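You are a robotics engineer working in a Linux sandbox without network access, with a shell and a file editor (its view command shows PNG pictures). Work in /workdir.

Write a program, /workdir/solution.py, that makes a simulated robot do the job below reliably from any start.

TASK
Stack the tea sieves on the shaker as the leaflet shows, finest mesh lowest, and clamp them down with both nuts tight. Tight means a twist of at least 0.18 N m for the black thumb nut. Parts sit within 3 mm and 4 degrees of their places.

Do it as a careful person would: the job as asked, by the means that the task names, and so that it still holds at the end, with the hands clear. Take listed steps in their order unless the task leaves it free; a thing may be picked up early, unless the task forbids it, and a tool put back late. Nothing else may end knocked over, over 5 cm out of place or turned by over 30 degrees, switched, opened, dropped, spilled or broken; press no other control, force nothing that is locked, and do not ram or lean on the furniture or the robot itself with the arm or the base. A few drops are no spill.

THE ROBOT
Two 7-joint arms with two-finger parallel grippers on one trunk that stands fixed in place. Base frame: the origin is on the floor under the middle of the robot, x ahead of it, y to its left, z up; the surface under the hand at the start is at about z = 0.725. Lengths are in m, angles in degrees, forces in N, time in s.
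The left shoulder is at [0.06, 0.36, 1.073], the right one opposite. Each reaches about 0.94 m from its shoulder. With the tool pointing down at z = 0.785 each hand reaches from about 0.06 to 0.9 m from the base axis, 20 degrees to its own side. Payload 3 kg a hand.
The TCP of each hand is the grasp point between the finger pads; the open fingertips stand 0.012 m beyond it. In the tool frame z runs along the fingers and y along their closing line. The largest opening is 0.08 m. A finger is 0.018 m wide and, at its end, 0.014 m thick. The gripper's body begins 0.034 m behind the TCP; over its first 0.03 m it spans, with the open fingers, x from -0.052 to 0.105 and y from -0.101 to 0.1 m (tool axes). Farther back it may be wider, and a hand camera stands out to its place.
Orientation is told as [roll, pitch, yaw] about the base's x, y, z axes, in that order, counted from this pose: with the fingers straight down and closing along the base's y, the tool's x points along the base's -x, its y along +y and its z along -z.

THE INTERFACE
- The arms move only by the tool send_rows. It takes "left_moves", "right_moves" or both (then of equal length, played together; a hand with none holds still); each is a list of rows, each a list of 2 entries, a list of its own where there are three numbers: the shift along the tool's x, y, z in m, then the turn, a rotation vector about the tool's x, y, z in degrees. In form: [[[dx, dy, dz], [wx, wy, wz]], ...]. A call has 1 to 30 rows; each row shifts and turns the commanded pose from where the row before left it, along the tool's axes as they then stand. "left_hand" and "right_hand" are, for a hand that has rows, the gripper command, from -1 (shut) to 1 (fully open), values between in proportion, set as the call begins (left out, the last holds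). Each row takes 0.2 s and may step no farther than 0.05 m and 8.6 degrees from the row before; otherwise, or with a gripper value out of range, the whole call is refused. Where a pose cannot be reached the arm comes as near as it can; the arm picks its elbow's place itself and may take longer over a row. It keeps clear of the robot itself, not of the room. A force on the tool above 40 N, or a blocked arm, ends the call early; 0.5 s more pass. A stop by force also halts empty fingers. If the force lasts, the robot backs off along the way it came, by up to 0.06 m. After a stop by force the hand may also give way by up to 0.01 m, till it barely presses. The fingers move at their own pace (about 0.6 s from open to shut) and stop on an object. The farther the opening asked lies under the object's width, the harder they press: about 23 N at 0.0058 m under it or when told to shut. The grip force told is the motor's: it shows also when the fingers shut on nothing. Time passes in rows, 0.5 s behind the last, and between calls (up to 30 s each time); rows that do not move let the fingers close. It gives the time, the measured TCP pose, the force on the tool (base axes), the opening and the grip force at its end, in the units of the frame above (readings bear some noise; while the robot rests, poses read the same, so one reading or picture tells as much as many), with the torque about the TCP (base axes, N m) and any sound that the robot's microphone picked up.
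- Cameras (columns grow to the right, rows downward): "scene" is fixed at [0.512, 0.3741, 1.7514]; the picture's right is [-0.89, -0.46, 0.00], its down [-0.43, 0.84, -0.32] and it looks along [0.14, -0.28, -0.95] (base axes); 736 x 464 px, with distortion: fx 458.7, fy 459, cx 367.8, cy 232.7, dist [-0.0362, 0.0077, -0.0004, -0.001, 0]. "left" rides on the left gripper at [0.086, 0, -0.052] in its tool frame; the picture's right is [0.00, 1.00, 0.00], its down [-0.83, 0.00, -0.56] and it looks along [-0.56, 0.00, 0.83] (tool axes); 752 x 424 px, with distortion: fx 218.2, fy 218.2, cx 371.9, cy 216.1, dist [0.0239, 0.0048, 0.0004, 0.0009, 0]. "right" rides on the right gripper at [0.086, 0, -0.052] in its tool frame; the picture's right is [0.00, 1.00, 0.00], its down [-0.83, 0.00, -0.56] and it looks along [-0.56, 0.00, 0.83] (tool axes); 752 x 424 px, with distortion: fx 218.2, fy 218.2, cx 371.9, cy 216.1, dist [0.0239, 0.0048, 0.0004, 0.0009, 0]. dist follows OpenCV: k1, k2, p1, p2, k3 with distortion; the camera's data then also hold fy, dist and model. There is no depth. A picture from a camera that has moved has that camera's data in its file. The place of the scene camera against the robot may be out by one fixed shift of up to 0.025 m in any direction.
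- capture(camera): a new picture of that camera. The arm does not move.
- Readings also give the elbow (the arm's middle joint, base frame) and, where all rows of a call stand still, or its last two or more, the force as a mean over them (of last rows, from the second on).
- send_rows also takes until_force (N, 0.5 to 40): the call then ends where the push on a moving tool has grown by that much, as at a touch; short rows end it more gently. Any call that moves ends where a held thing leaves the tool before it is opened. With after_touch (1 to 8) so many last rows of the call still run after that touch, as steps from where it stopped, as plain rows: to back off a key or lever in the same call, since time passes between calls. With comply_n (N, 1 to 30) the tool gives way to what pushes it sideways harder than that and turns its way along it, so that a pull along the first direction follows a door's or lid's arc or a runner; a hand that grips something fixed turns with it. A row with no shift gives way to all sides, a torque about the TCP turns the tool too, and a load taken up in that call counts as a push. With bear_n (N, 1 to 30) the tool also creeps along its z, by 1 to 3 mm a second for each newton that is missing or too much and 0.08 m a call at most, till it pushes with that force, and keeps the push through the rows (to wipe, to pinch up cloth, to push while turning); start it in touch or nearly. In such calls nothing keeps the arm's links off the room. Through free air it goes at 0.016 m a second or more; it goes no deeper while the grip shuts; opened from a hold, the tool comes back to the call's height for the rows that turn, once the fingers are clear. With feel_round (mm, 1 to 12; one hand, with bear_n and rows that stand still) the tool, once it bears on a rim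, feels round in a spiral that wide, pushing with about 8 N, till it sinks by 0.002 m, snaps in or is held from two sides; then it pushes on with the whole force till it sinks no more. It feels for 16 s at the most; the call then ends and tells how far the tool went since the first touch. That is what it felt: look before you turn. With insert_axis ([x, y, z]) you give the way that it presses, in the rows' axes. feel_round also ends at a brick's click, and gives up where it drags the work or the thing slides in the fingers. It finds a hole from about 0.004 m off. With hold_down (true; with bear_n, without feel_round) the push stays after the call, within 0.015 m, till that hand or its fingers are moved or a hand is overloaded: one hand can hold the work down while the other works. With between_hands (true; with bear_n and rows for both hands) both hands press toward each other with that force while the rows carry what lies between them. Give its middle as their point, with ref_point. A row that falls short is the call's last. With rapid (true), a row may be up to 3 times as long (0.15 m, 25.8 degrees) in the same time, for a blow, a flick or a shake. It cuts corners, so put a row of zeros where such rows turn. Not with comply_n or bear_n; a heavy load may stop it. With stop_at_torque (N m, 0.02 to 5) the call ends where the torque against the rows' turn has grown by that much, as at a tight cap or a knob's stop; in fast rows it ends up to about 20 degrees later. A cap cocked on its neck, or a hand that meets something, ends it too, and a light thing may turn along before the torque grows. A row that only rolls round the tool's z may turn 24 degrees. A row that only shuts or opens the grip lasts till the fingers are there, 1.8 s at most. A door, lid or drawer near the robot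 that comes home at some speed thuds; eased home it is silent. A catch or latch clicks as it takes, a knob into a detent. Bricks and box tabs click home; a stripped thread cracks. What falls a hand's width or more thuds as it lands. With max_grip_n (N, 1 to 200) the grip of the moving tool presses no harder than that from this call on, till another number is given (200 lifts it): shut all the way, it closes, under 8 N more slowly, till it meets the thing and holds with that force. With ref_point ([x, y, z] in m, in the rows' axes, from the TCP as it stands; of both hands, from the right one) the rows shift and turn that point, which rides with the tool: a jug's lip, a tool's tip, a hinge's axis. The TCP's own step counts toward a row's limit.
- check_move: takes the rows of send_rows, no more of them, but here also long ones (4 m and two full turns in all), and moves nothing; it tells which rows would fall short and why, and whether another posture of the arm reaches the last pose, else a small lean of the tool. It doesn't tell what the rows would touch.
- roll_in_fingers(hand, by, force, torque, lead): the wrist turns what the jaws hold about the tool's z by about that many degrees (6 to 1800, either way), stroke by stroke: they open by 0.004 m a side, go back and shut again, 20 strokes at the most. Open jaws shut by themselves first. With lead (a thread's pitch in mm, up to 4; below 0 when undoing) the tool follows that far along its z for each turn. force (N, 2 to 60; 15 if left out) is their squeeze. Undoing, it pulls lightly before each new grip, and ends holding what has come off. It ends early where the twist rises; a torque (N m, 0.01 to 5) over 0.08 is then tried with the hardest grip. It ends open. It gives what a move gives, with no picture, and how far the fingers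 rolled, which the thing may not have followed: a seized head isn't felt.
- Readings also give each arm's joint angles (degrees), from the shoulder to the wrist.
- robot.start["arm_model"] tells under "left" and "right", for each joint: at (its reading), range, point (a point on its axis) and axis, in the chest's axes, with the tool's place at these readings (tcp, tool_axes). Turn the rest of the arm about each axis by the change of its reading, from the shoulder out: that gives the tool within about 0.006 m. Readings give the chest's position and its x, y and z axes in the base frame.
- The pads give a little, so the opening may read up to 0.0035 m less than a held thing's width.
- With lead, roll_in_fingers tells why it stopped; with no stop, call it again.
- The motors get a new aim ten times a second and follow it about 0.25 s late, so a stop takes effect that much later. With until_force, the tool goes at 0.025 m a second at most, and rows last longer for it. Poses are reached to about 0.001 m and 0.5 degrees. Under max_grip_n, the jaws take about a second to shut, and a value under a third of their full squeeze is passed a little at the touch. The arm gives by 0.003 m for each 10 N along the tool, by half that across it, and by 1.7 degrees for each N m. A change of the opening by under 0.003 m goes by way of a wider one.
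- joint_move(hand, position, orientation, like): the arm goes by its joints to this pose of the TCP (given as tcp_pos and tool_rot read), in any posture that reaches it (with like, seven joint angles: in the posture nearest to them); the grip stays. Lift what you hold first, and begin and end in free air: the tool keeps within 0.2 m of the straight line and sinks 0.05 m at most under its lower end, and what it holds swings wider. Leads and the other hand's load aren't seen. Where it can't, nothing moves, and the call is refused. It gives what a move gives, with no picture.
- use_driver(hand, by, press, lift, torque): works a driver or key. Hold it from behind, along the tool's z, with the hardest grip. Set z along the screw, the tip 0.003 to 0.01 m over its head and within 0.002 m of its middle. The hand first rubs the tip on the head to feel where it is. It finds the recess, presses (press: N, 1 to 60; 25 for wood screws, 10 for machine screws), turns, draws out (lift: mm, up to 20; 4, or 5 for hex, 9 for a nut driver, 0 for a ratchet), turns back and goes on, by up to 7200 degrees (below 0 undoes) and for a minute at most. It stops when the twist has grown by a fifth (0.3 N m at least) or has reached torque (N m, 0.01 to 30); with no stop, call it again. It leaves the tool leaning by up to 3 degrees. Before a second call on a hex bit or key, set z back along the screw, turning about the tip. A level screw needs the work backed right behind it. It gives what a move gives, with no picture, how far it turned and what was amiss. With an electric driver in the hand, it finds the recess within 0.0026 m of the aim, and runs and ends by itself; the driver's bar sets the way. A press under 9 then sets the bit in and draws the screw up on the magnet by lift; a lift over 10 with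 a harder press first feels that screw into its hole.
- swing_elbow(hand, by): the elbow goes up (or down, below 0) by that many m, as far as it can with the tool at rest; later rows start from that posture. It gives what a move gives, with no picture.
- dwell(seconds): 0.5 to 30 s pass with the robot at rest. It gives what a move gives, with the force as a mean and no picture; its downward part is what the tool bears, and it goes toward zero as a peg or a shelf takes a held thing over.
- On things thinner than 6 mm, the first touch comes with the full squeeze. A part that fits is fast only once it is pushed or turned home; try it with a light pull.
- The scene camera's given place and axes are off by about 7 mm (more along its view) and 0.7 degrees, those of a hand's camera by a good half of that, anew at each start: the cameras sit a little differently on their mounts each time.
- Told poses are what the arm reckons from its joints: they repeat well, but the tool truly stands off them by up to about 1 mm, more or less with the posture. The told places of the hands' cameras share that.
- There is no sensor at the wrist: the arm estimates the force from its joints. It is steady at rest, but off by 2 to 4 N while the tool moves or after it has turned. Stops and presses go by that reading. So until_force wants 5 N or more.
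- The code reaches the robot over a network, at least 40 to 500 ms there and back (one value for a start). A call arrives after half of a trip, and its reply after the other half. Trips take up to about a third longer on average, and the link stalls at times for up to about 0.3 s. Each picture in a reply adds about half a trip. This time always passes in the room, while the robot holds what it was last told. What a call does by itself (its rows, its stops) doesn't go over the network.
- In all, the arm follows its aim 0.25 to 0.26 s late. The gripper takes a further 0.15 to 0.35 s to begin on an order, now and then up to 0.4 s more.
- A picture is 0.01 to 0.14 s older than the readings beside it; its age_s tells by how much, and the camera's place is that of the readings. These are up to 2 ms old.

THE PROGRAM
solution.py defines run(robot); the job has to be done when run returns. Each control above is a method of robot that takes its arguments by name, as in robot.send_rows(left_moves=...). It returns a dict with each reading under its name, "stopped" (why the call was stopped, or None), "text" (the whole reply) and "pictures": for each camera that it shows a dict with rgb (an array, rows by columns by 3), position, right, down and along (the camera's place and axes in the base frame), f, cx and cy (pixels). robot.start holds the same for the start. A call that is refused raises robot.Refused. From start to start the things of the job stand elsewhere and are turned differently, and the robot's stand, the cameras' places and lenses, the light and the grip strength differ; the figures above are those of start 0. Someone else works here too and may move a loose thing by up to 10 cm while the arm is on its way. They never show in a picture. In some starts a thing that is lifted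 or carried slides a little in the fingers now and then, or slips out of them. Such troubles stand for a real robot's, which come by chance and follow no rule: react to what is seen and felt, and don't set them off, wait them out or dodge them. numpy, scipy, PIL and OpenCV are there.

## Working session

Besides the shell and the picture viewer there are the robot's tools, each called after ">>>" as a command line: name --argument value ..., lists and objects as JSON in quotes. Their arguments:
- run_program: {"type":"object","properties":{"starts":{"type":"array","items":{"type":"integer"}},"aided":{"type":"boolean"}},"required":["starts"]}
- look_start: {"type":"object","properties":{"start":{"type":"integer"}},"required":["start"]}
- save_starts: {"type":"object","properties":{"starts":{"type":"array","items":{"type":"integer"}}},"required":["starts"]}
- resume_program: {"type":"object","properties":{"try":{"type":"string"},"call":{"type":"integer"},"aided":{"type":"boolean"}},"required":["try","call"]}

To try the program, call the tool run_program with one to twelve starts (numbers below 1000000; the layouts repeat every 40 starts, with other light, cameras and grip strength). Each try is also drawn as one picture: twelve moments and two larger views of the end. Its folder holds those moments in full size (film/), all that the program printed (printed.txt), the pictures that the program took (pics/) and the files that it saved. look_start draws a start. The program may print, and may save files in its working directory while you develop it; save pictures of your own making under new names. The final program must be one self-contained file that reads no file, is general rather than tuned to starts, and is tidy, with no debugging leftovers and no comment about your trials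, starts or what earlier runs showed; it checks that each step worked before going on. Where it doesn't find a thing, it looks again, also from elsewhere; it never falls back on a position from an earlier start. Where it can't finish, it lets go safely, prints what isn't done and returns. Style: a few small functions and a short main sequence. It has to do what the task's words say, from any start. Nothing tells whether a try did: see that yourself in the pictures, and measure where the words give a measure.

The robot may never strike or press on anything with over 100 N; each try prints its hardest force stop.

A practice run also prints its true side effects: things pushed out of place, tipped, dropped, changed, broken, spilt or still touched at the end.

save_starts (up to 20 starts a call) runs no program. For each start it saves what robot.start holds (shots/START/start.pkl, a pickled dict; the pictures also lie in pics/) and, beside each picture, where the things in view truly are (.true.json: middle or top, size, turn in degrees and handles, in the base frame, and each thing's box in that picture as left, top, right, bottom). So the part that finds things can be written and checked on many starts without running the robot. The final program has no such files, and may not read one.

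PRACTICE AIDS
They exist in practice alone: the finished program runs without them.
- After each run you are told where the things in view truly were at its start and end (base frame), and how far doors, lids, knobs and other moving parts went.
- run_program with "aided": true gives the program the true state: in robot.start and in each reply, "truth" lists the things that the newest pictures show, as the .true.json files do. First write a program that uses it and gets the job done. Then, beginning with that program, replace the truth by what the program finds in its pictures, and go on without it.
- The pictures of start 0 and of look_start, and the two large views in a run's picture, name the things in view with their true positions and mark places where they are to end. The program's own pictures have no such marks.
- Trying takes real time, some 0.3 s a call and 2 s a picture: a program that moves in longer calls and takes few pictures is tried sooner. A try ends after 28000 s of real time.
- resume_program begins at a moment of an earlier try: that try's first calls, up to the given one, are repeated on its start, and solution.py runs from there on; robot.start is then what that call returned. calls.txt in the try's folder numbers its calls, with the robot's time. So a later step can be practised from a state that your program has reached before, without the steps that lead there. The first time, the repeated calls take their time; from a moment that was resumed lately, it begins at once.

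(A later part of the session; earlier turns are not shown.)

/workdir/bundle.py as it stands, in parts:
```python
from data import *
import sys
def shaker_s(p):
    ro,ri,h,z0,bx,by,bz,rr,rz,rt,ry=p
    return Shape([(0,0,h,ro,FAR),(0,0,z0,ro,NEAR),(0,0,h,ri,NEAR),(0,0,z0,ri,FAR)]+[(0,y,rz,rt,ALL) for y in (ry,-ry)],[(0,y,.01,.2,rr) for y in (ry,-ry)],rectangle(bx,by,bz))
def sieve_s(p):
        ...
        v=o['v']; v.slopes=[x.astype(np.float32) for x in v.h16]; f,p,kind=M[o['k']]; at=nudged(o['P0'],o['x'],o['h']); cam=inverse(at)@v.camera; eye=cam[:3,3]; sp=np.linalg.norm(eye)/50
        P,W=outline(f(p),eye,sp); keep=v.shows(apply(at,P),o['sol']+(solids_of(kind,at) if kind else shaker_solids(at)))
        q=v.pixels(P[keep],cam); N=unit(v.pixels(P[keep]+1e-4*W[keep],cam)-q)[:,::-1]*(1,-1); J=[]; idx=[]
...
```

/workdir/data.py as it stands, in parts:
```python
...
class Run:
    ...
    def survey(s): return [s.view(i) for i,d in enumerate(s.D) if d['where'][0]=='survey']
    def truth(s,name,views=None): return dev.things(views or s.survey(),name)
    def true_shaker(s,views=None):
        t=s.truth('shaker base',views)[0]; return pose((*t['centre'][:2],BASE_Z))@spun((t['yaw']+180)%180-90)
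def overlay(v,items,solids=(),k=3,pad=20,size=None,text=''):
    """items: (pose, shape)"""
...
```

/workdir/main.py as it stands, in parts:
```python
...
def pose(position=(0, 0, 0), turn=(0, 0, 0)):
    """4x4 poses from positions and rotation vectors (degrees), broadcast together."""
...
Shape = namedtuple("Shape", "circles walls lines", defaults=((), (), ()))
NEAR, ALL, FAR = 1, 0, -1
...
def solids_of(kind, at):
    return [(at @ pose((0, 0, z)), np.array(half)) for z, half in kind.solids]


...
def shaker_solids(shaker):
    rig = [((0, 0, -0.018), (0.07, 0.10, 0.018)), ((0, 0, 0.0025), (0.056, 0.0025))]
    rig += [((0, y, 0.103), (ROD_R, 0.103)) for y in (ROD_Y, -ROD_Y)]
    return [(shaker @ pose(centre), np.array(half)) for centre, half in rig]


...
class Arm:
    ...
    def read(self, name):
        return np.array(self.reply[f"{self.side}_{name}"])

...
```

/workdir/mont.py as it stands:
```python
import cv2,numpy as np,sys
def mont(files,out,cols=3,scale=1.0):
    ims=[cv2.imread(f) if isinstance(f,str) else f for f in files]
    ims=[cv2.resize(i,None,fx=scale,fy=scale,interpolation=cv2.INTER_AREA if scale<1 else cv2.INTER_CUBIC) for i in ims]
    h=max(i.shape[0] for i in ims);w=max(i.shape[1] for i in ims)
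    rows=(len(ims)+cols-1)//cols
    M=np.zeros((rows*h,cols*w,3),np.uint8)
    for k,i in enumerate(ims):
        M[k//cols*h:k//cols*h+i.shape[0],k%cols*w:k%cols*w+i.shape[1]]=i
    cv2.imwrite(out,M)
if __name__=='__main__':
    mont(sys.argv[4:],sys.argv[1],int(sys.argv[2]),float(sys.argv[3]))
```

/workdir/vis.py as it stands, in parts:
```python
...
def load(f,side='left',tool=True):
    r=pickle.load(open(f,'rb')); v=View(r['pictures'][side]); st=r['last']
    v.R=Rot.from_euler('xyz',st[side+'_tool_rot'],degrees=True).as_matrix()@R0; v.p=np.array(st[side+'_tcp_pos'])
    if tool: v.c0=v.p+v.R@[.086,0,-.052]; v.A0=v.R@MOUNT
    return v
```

View /workdir/v/a.png

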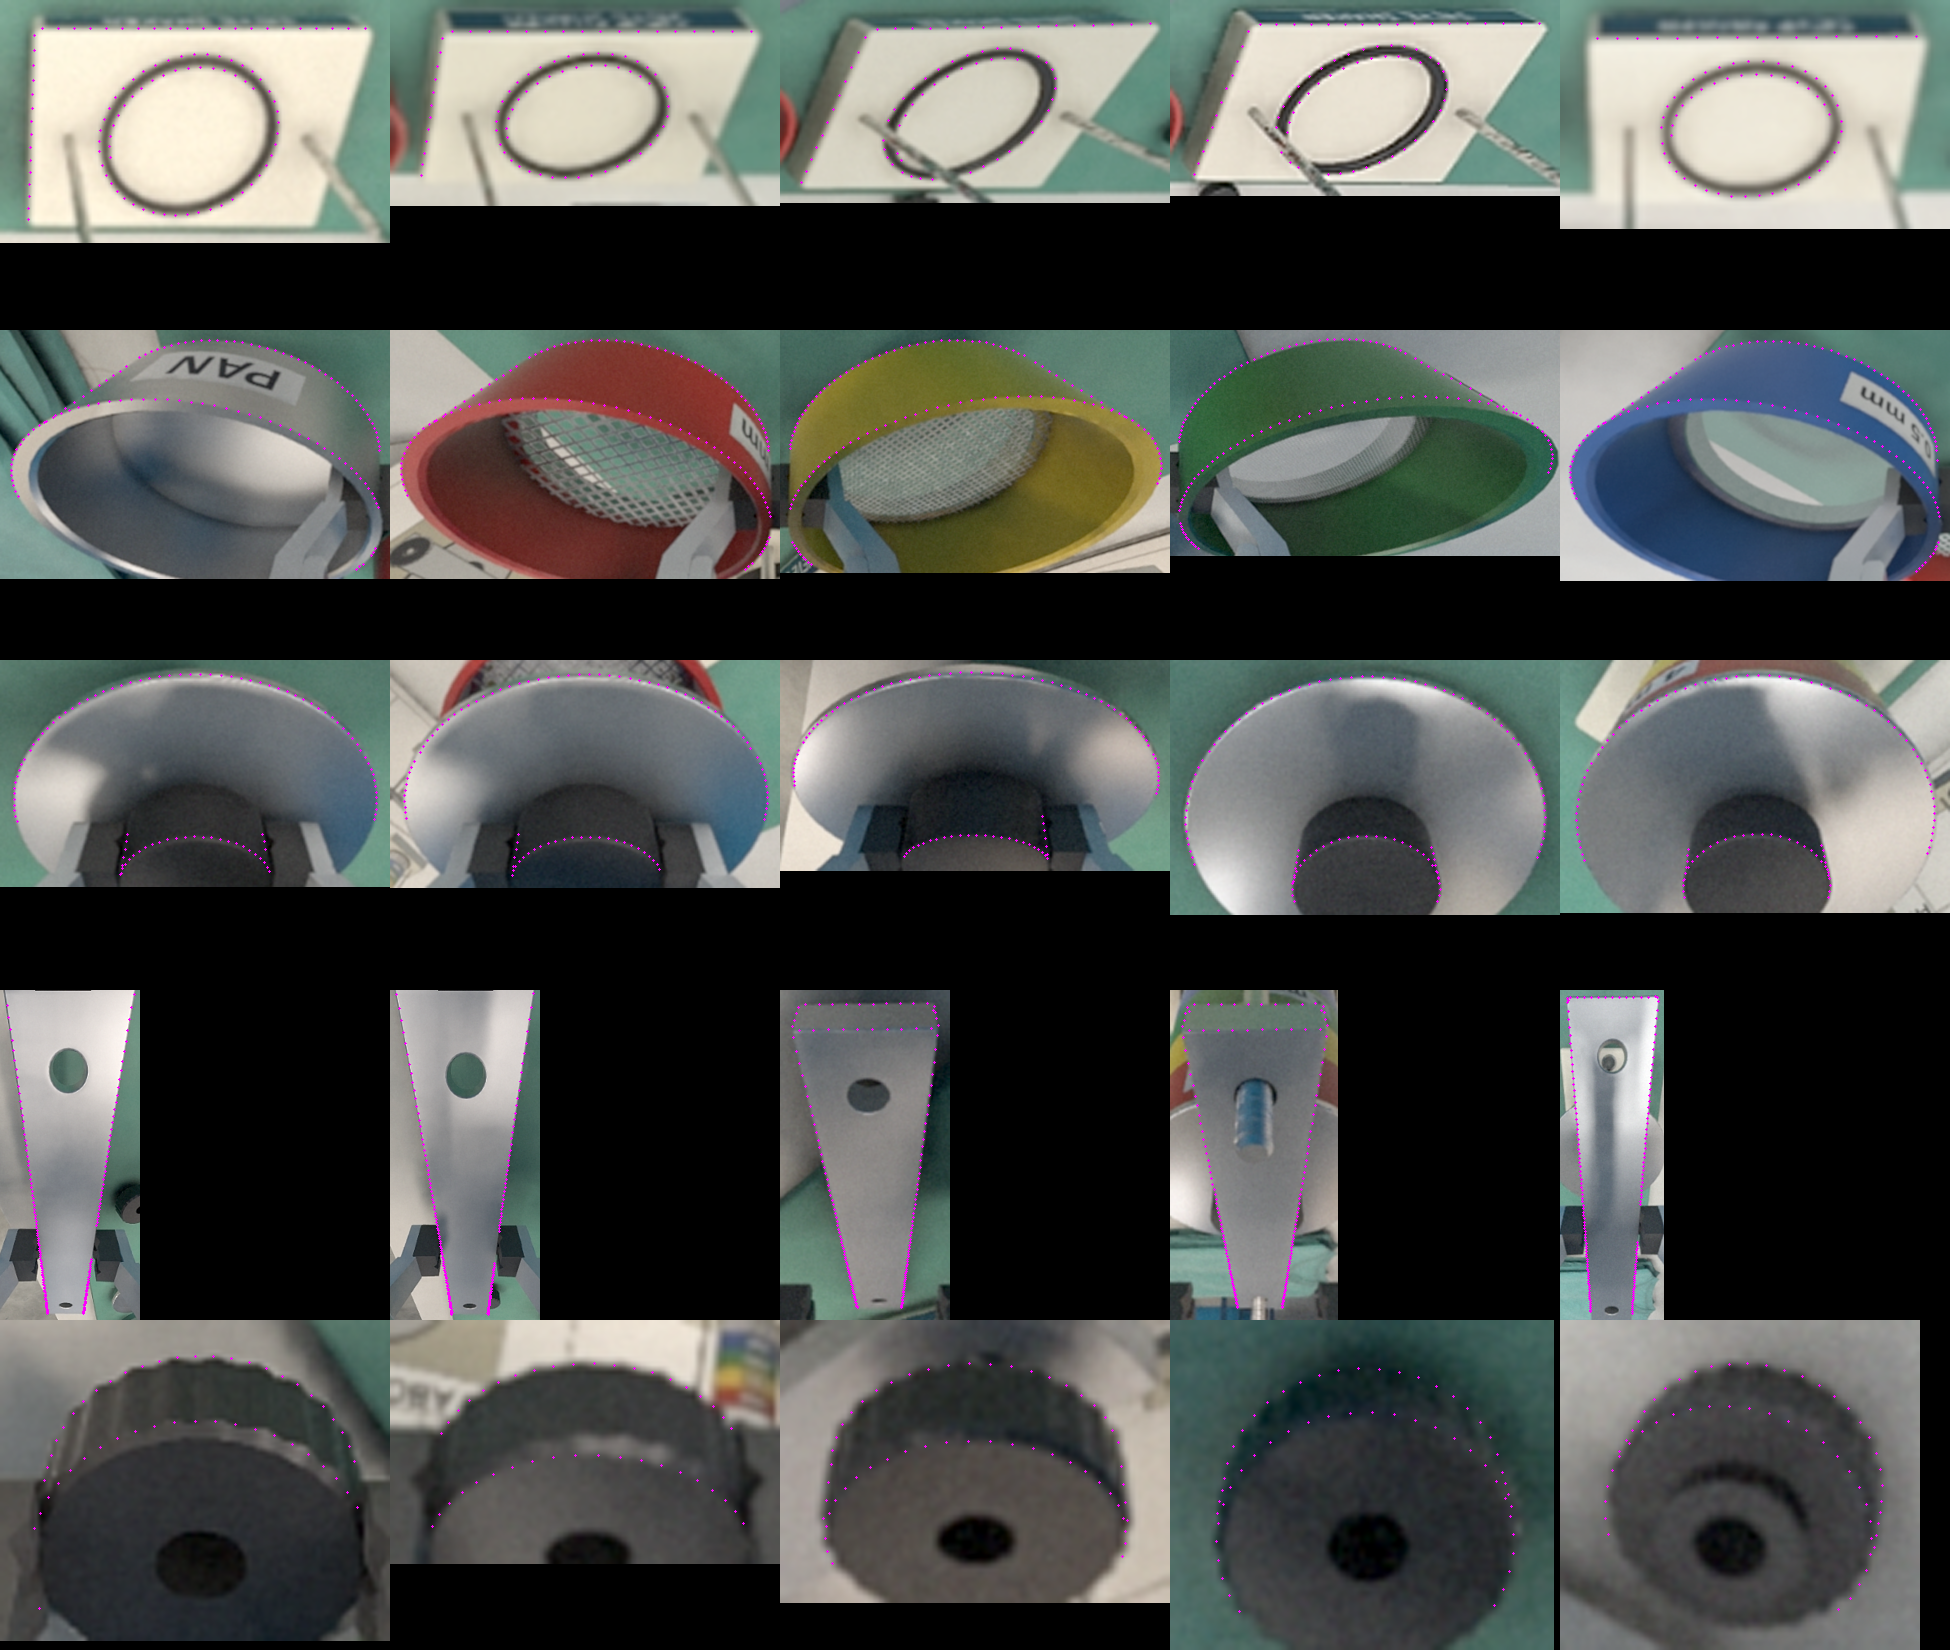

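```bash
cd /workdir; python3 - <<'E'
s=open('bundle.py').read()
s=s.replace("import sys\n","import sys\ndef shrunk(S,k=.0015): return [(a,h-k) for a,h in S]\ndef own(kind,at): return shrunk(solids_of(kind,at)) if kind else [(at@pose((0,0,-.02)),np.array([.068,.098,.016]))]+shrunk(shaker_solids(at)[2:],.001)\n",1)
s=s.replace("(solids_of(kind,at) if kind else shaker_solids(at))","own(kind,at)")
open('bundle.py','w').write(s)
E
time python3 bundle.py
```

```text
215 1386
{'shaker': np.float64(0.598), 'nut': np.float64(0.276), 'bar': np.float64(0.179), 'sieve': np.float64(0.335), 'lid': np.float64(0.293)}
{'shaker': np.float64(0.728), 'nut': np.float64(0.428), 'bar': np.float64(0.306), 'sieve': np.float64(0.437), 'lid': np.float64(0.526)}
{'shaker': np.float64(0.737), 'nut': np.float64(0.529), 'bar': np.float64(0.349), 'sieve': np.float64(0.486), 'lid': np.float64(0.605)}
{'shaker': np.float64(0.757), 'nut': np.float64(0.585), 'bar': np.float64(0.378), 'sieve': np.float64(0.522), 'lid': np.float64(0.623)}
{'shaker': np.float64(0.77), 'nut': np.float64(0.614), 'bar': np.float64(0.422), 'sieve': np.float64(0.548), 'lid': np.float64(0.635)}
{'shaker': np.float64(0.776), 'nut': np.float64(0.632), 'bar': np.float64(0.484), 'sieve': np.float64(0.571), 'lid': np.float64(0.647)}
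{'shaker': np.float64(0.778), 'nut': np.float64(0.647), 'bar': np.float64(0.557), 'sieve': np.float64(0.596), 'lid': np.float64(0.657)}
{'shaker': np.float64(0.779), 'nut': np.float64(0.657), 'bar': np.float64(0.633), 'sieve': np.float64(0.625), 'lid': np.float64(0.663)}
{'shaker': np.float64(0.78), 'nut': np.float64(0.666), 'bar': np.float64(0.657), 'sieve': np.float64(0.649), 'lid': np.float64(0.665)}
{'shaker': np.float64(0.781), 'nut': np.float64(0.67), 'bar': np.float64(0.66), 'sieve': np.float64(0.656), 'lid': np.float64(0.666)}
shaker [ 55.84  49.52   4.13  -0.58  70.31  99.99  -4.18   3.57 205.06   2.95  76.02] mean pose off [-0.42  0.16  0.  ] [0.63 0.73 0.39]
sieve [53.3  49.03 37.06 36.07  6.85 53.24] mean pose off [0.02 0.09 0.  ] [0.45 0.49 0.43]
lid [52.89 10.08 52.71  8.75 19.82 27.83  9.9 ] mean pose off [-0.19  0.07 -0.  ] [0.3  0.42 0.31]
bar [91.95 13.93  9.08  9.07  4.86 75.95] mean pose off [-0.51  0.05 -0.02] [0.34 0.33 0.37]
nut [15.09 15.22 15.88  5.11  4.04 15.3 ] mean pose off [-0.15  0.42  0.02] [0.66 0.56 0.45]
019_start1 left [ 0.51 -0.67  9.18] [-0.01  0.09 -0.35] change [ 0.8  -0.34  2.89] [ 0.08 -0.15  0.16]
019_start1 right [-0.12 -1.79 -9.69] [-0.12 -0.04 -0.08] change [-0.61 -1.15  1.85] [ 0.08  0.04 -0.25]
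020_start0 left [ 1.21  1.35 -3.15] [ 0.12 -0.02  0.21] change [ 0.33 -0.9   3.1 ] [-0.05 -0.1   0.03]
020_start0 right [5.08 2.03 0.68] [-0.34 -0.33  0.12] change [ 0.29 -0.94  2.74] [ 0.04  0.07 -0.18]
020_start5 left [-2.    1.46  2.6 ] [0.03 0.03 0.4 ] change [ 1.03 -0.63  2.29] [ 0.14 -0.15  0.05]
020_start5 right [-2.91 -0.85 -8.54] [-0.1   0.13  0.3 ] change [-0.03  0.15  2.03] [ 0.22 -0.02 -0.06]
020_start26 left [3.21 2.56 2.48] [ 0.18  0.13 -0.01] change [ 0.67 -0.09  1.87] [ 0.2  -0.06 -0.04]
020_start26 right [ 1.5  -0.65 -1.02] [-0.33 -0.05 -0.38] change [-0.66 -0.33  2.56] [0.15 0.06 0.03]
020_start29 left [ 0.22 -0.33  2.88] [-0.44  0.07 -0.06] change [ 1.44 -1.57  2.82] [-0.16 -0.18  0.07]
020_start29 right [-3.63 -0.03 -9.96] [-0.11  0.3   0.15] change [-0.69 -1.46  2.88] [-0.07  0.06 -0.12]
real	0m30.296s
user	0m28.950s
sys	0m1.357s
```

View /workdir/v/a.png

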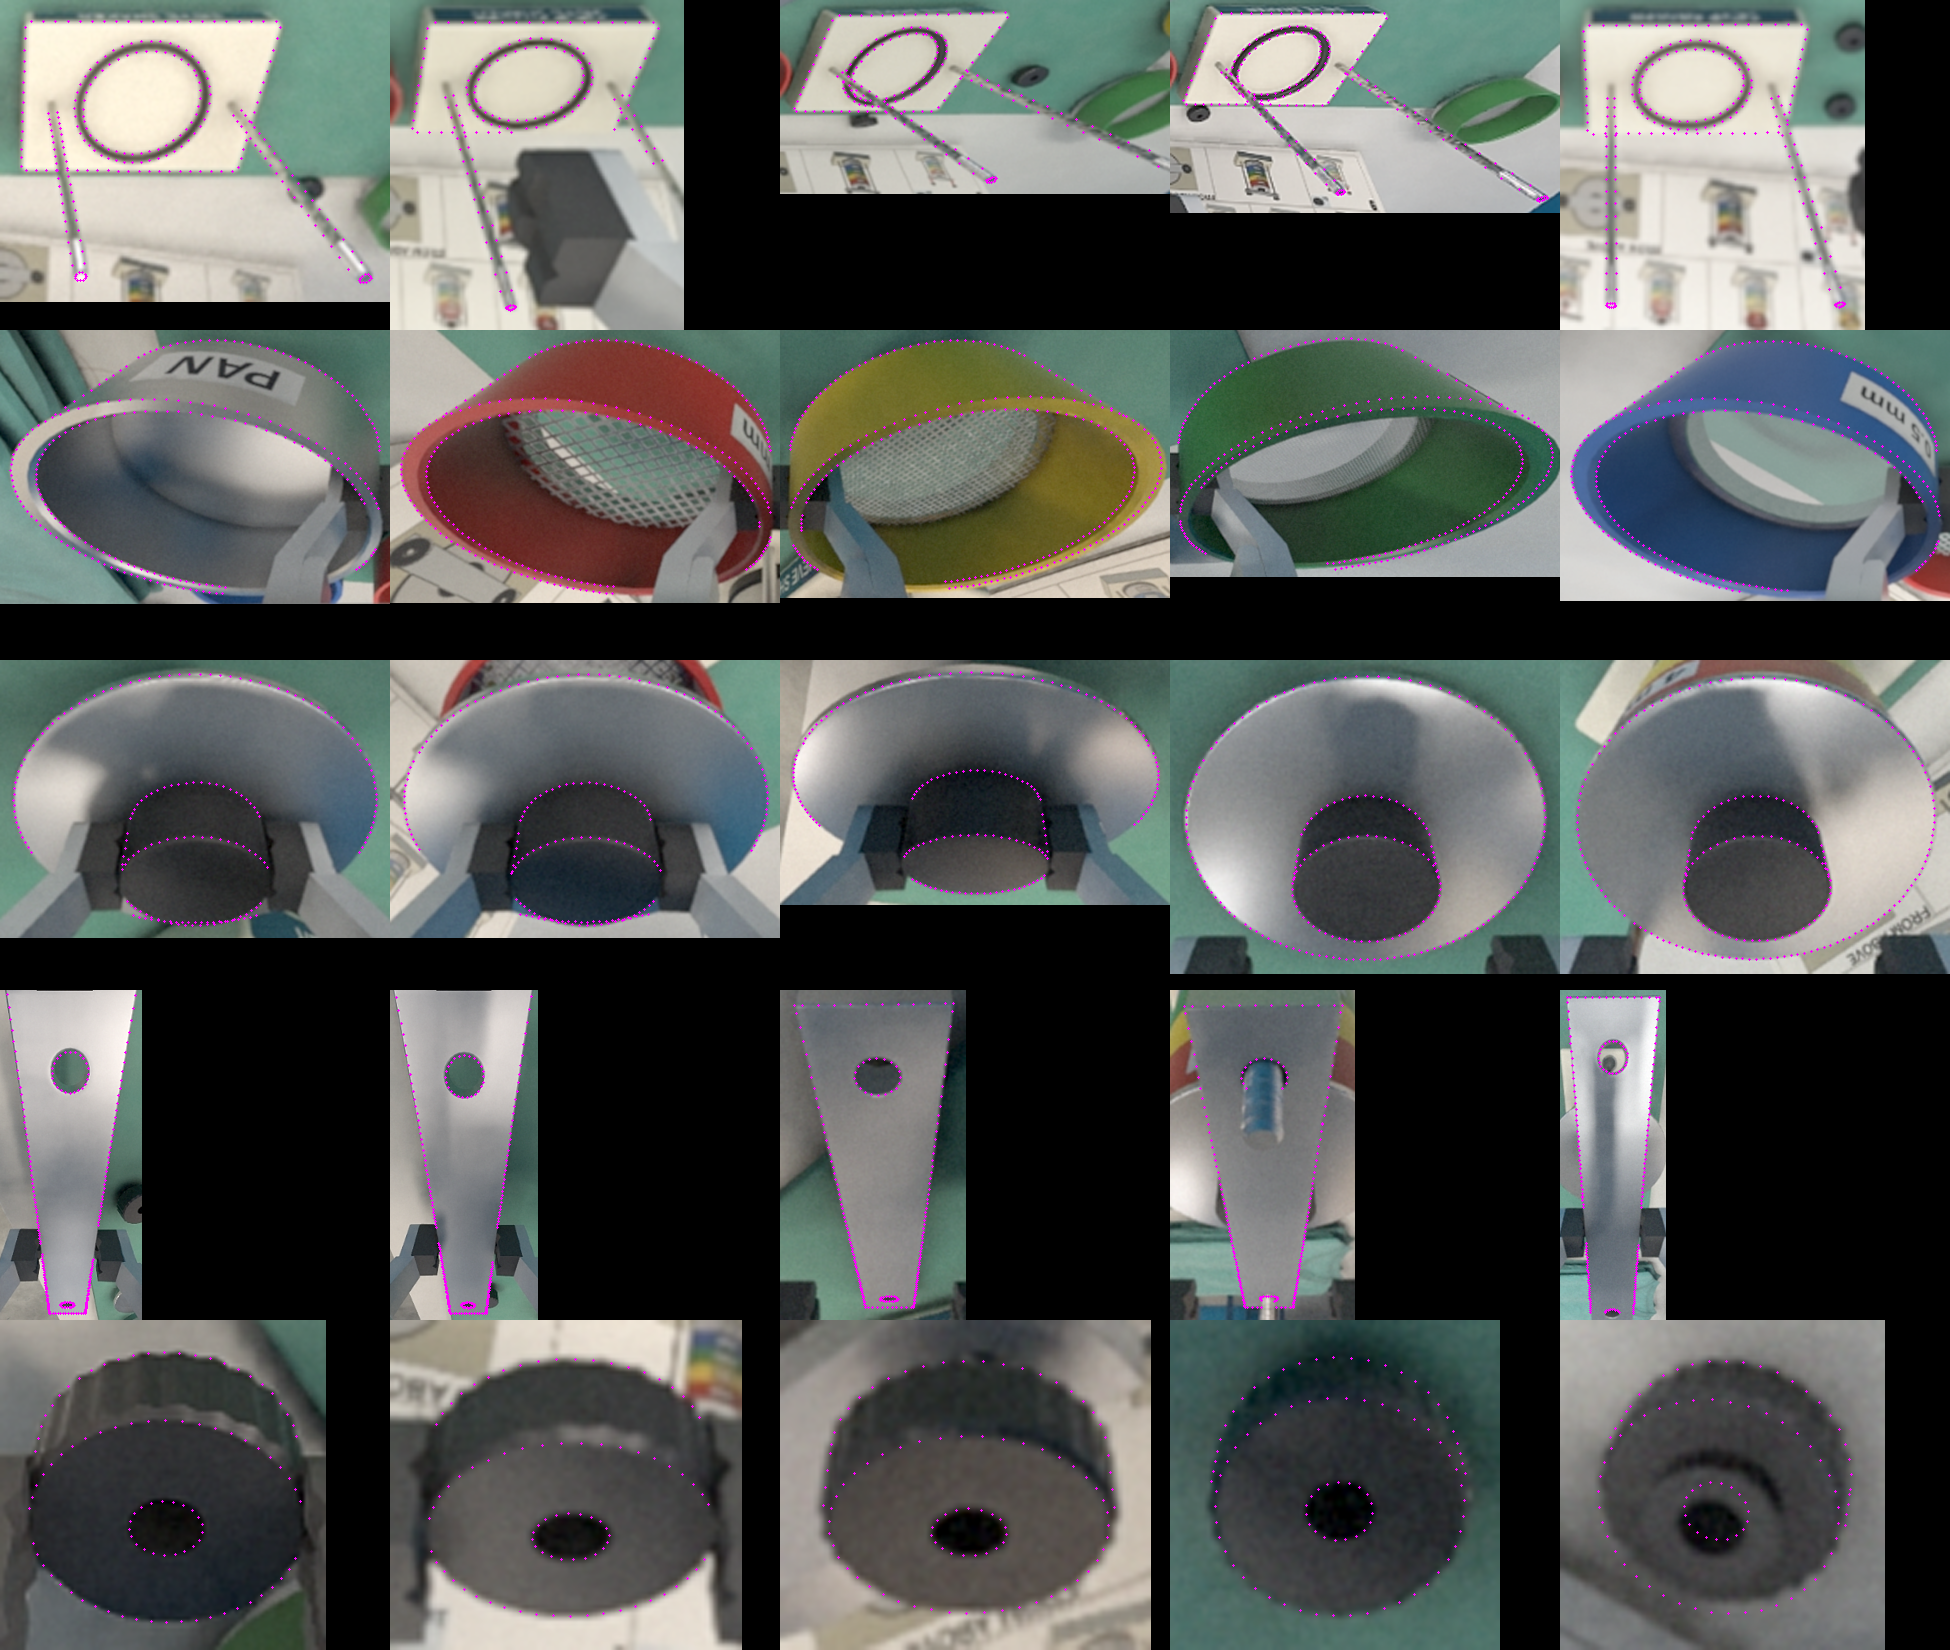

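```bash
cd /workdir; cat > t5.py <<'E'
from data import *
R=Run('020_start5'); c=R.cell
for a,f in zip(c.arms,pickle.load(open(R.dir+'/fix_best.pkl','rb'))): a.camera_fix=f
S=R.true_shaker(); ims=[]
print(R.truth('shaker base')[0])
for t in R.survey()[0].truth: print(t['name'],t['centre'],t['size'])
sh=Shape([(0,0,.0041,.0558,FAR),(0,0,-.0006,.0558,NEAR),(0,0,.0041,.0495,NEAR),(0,0,-.0006,.0495,FAR)])
sh2=Shape([(0,0,-.0042,.0558,NEAR),(0,0,-.0042,.0495,FAR)])
for v in R.survey()[2:10]:
    ims.append(overlay(v,[(S,sh),(S,sh2)],size=(640,480),pad=6))
mont(ims[:6],'v/a.png',3)
E
python3 t5.py
```

```text
{'name': 'shaker base', 'centre': [0.6, 0.24, 0.854], 'size': [0.2, 0.14, 0.242], 'yaw': -90.0, 'tilt': 0, 'foot_top_z': [0.733, 0.975]}
sieve pan [0.423, -0.071, 0.752] [0.106, 0.106, 0.038]
blue sieve [0.62, -0.07, 0.752] [0.106, 0.106, 0.038]
green sieve [0.674, 0.613, 0.749] [0.106, 0.106, 0.038]
yellow sieve [0.526, 0.596, 0.752] [0.106, 0.106, 0.038]
red sieve [0.62, 0.06, 0.752] [0.106, 0.106, 0.038]
sieve lid [0.475, 0.065, 0.747] [0.106, 0.106, 0.029]
clamp bar [0.421, 0.258, 0.738] [0.184, 0.028, 0.01]
black thumb nut [0.628, 0.455, 0.741] [0.032, 0.03, 0.016]
black thumb nut [0.707, 0.278, 0.737] [0.032, 0.03, 0.016]
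folded teal t-shirt [0.574, -0.319, 0.754] [0.286, 0.372, 0.02]
shaker base [0.6, 0.24, 0.854] [0.2, 0.14, 0.242]
folded teal t-shirt [0.591, -0.314, 0.734] [0.286, 0.372, 0.02]
sieve set board [0.55, 0.24, 0.729] [0.736, 0.3, 0.008]
```

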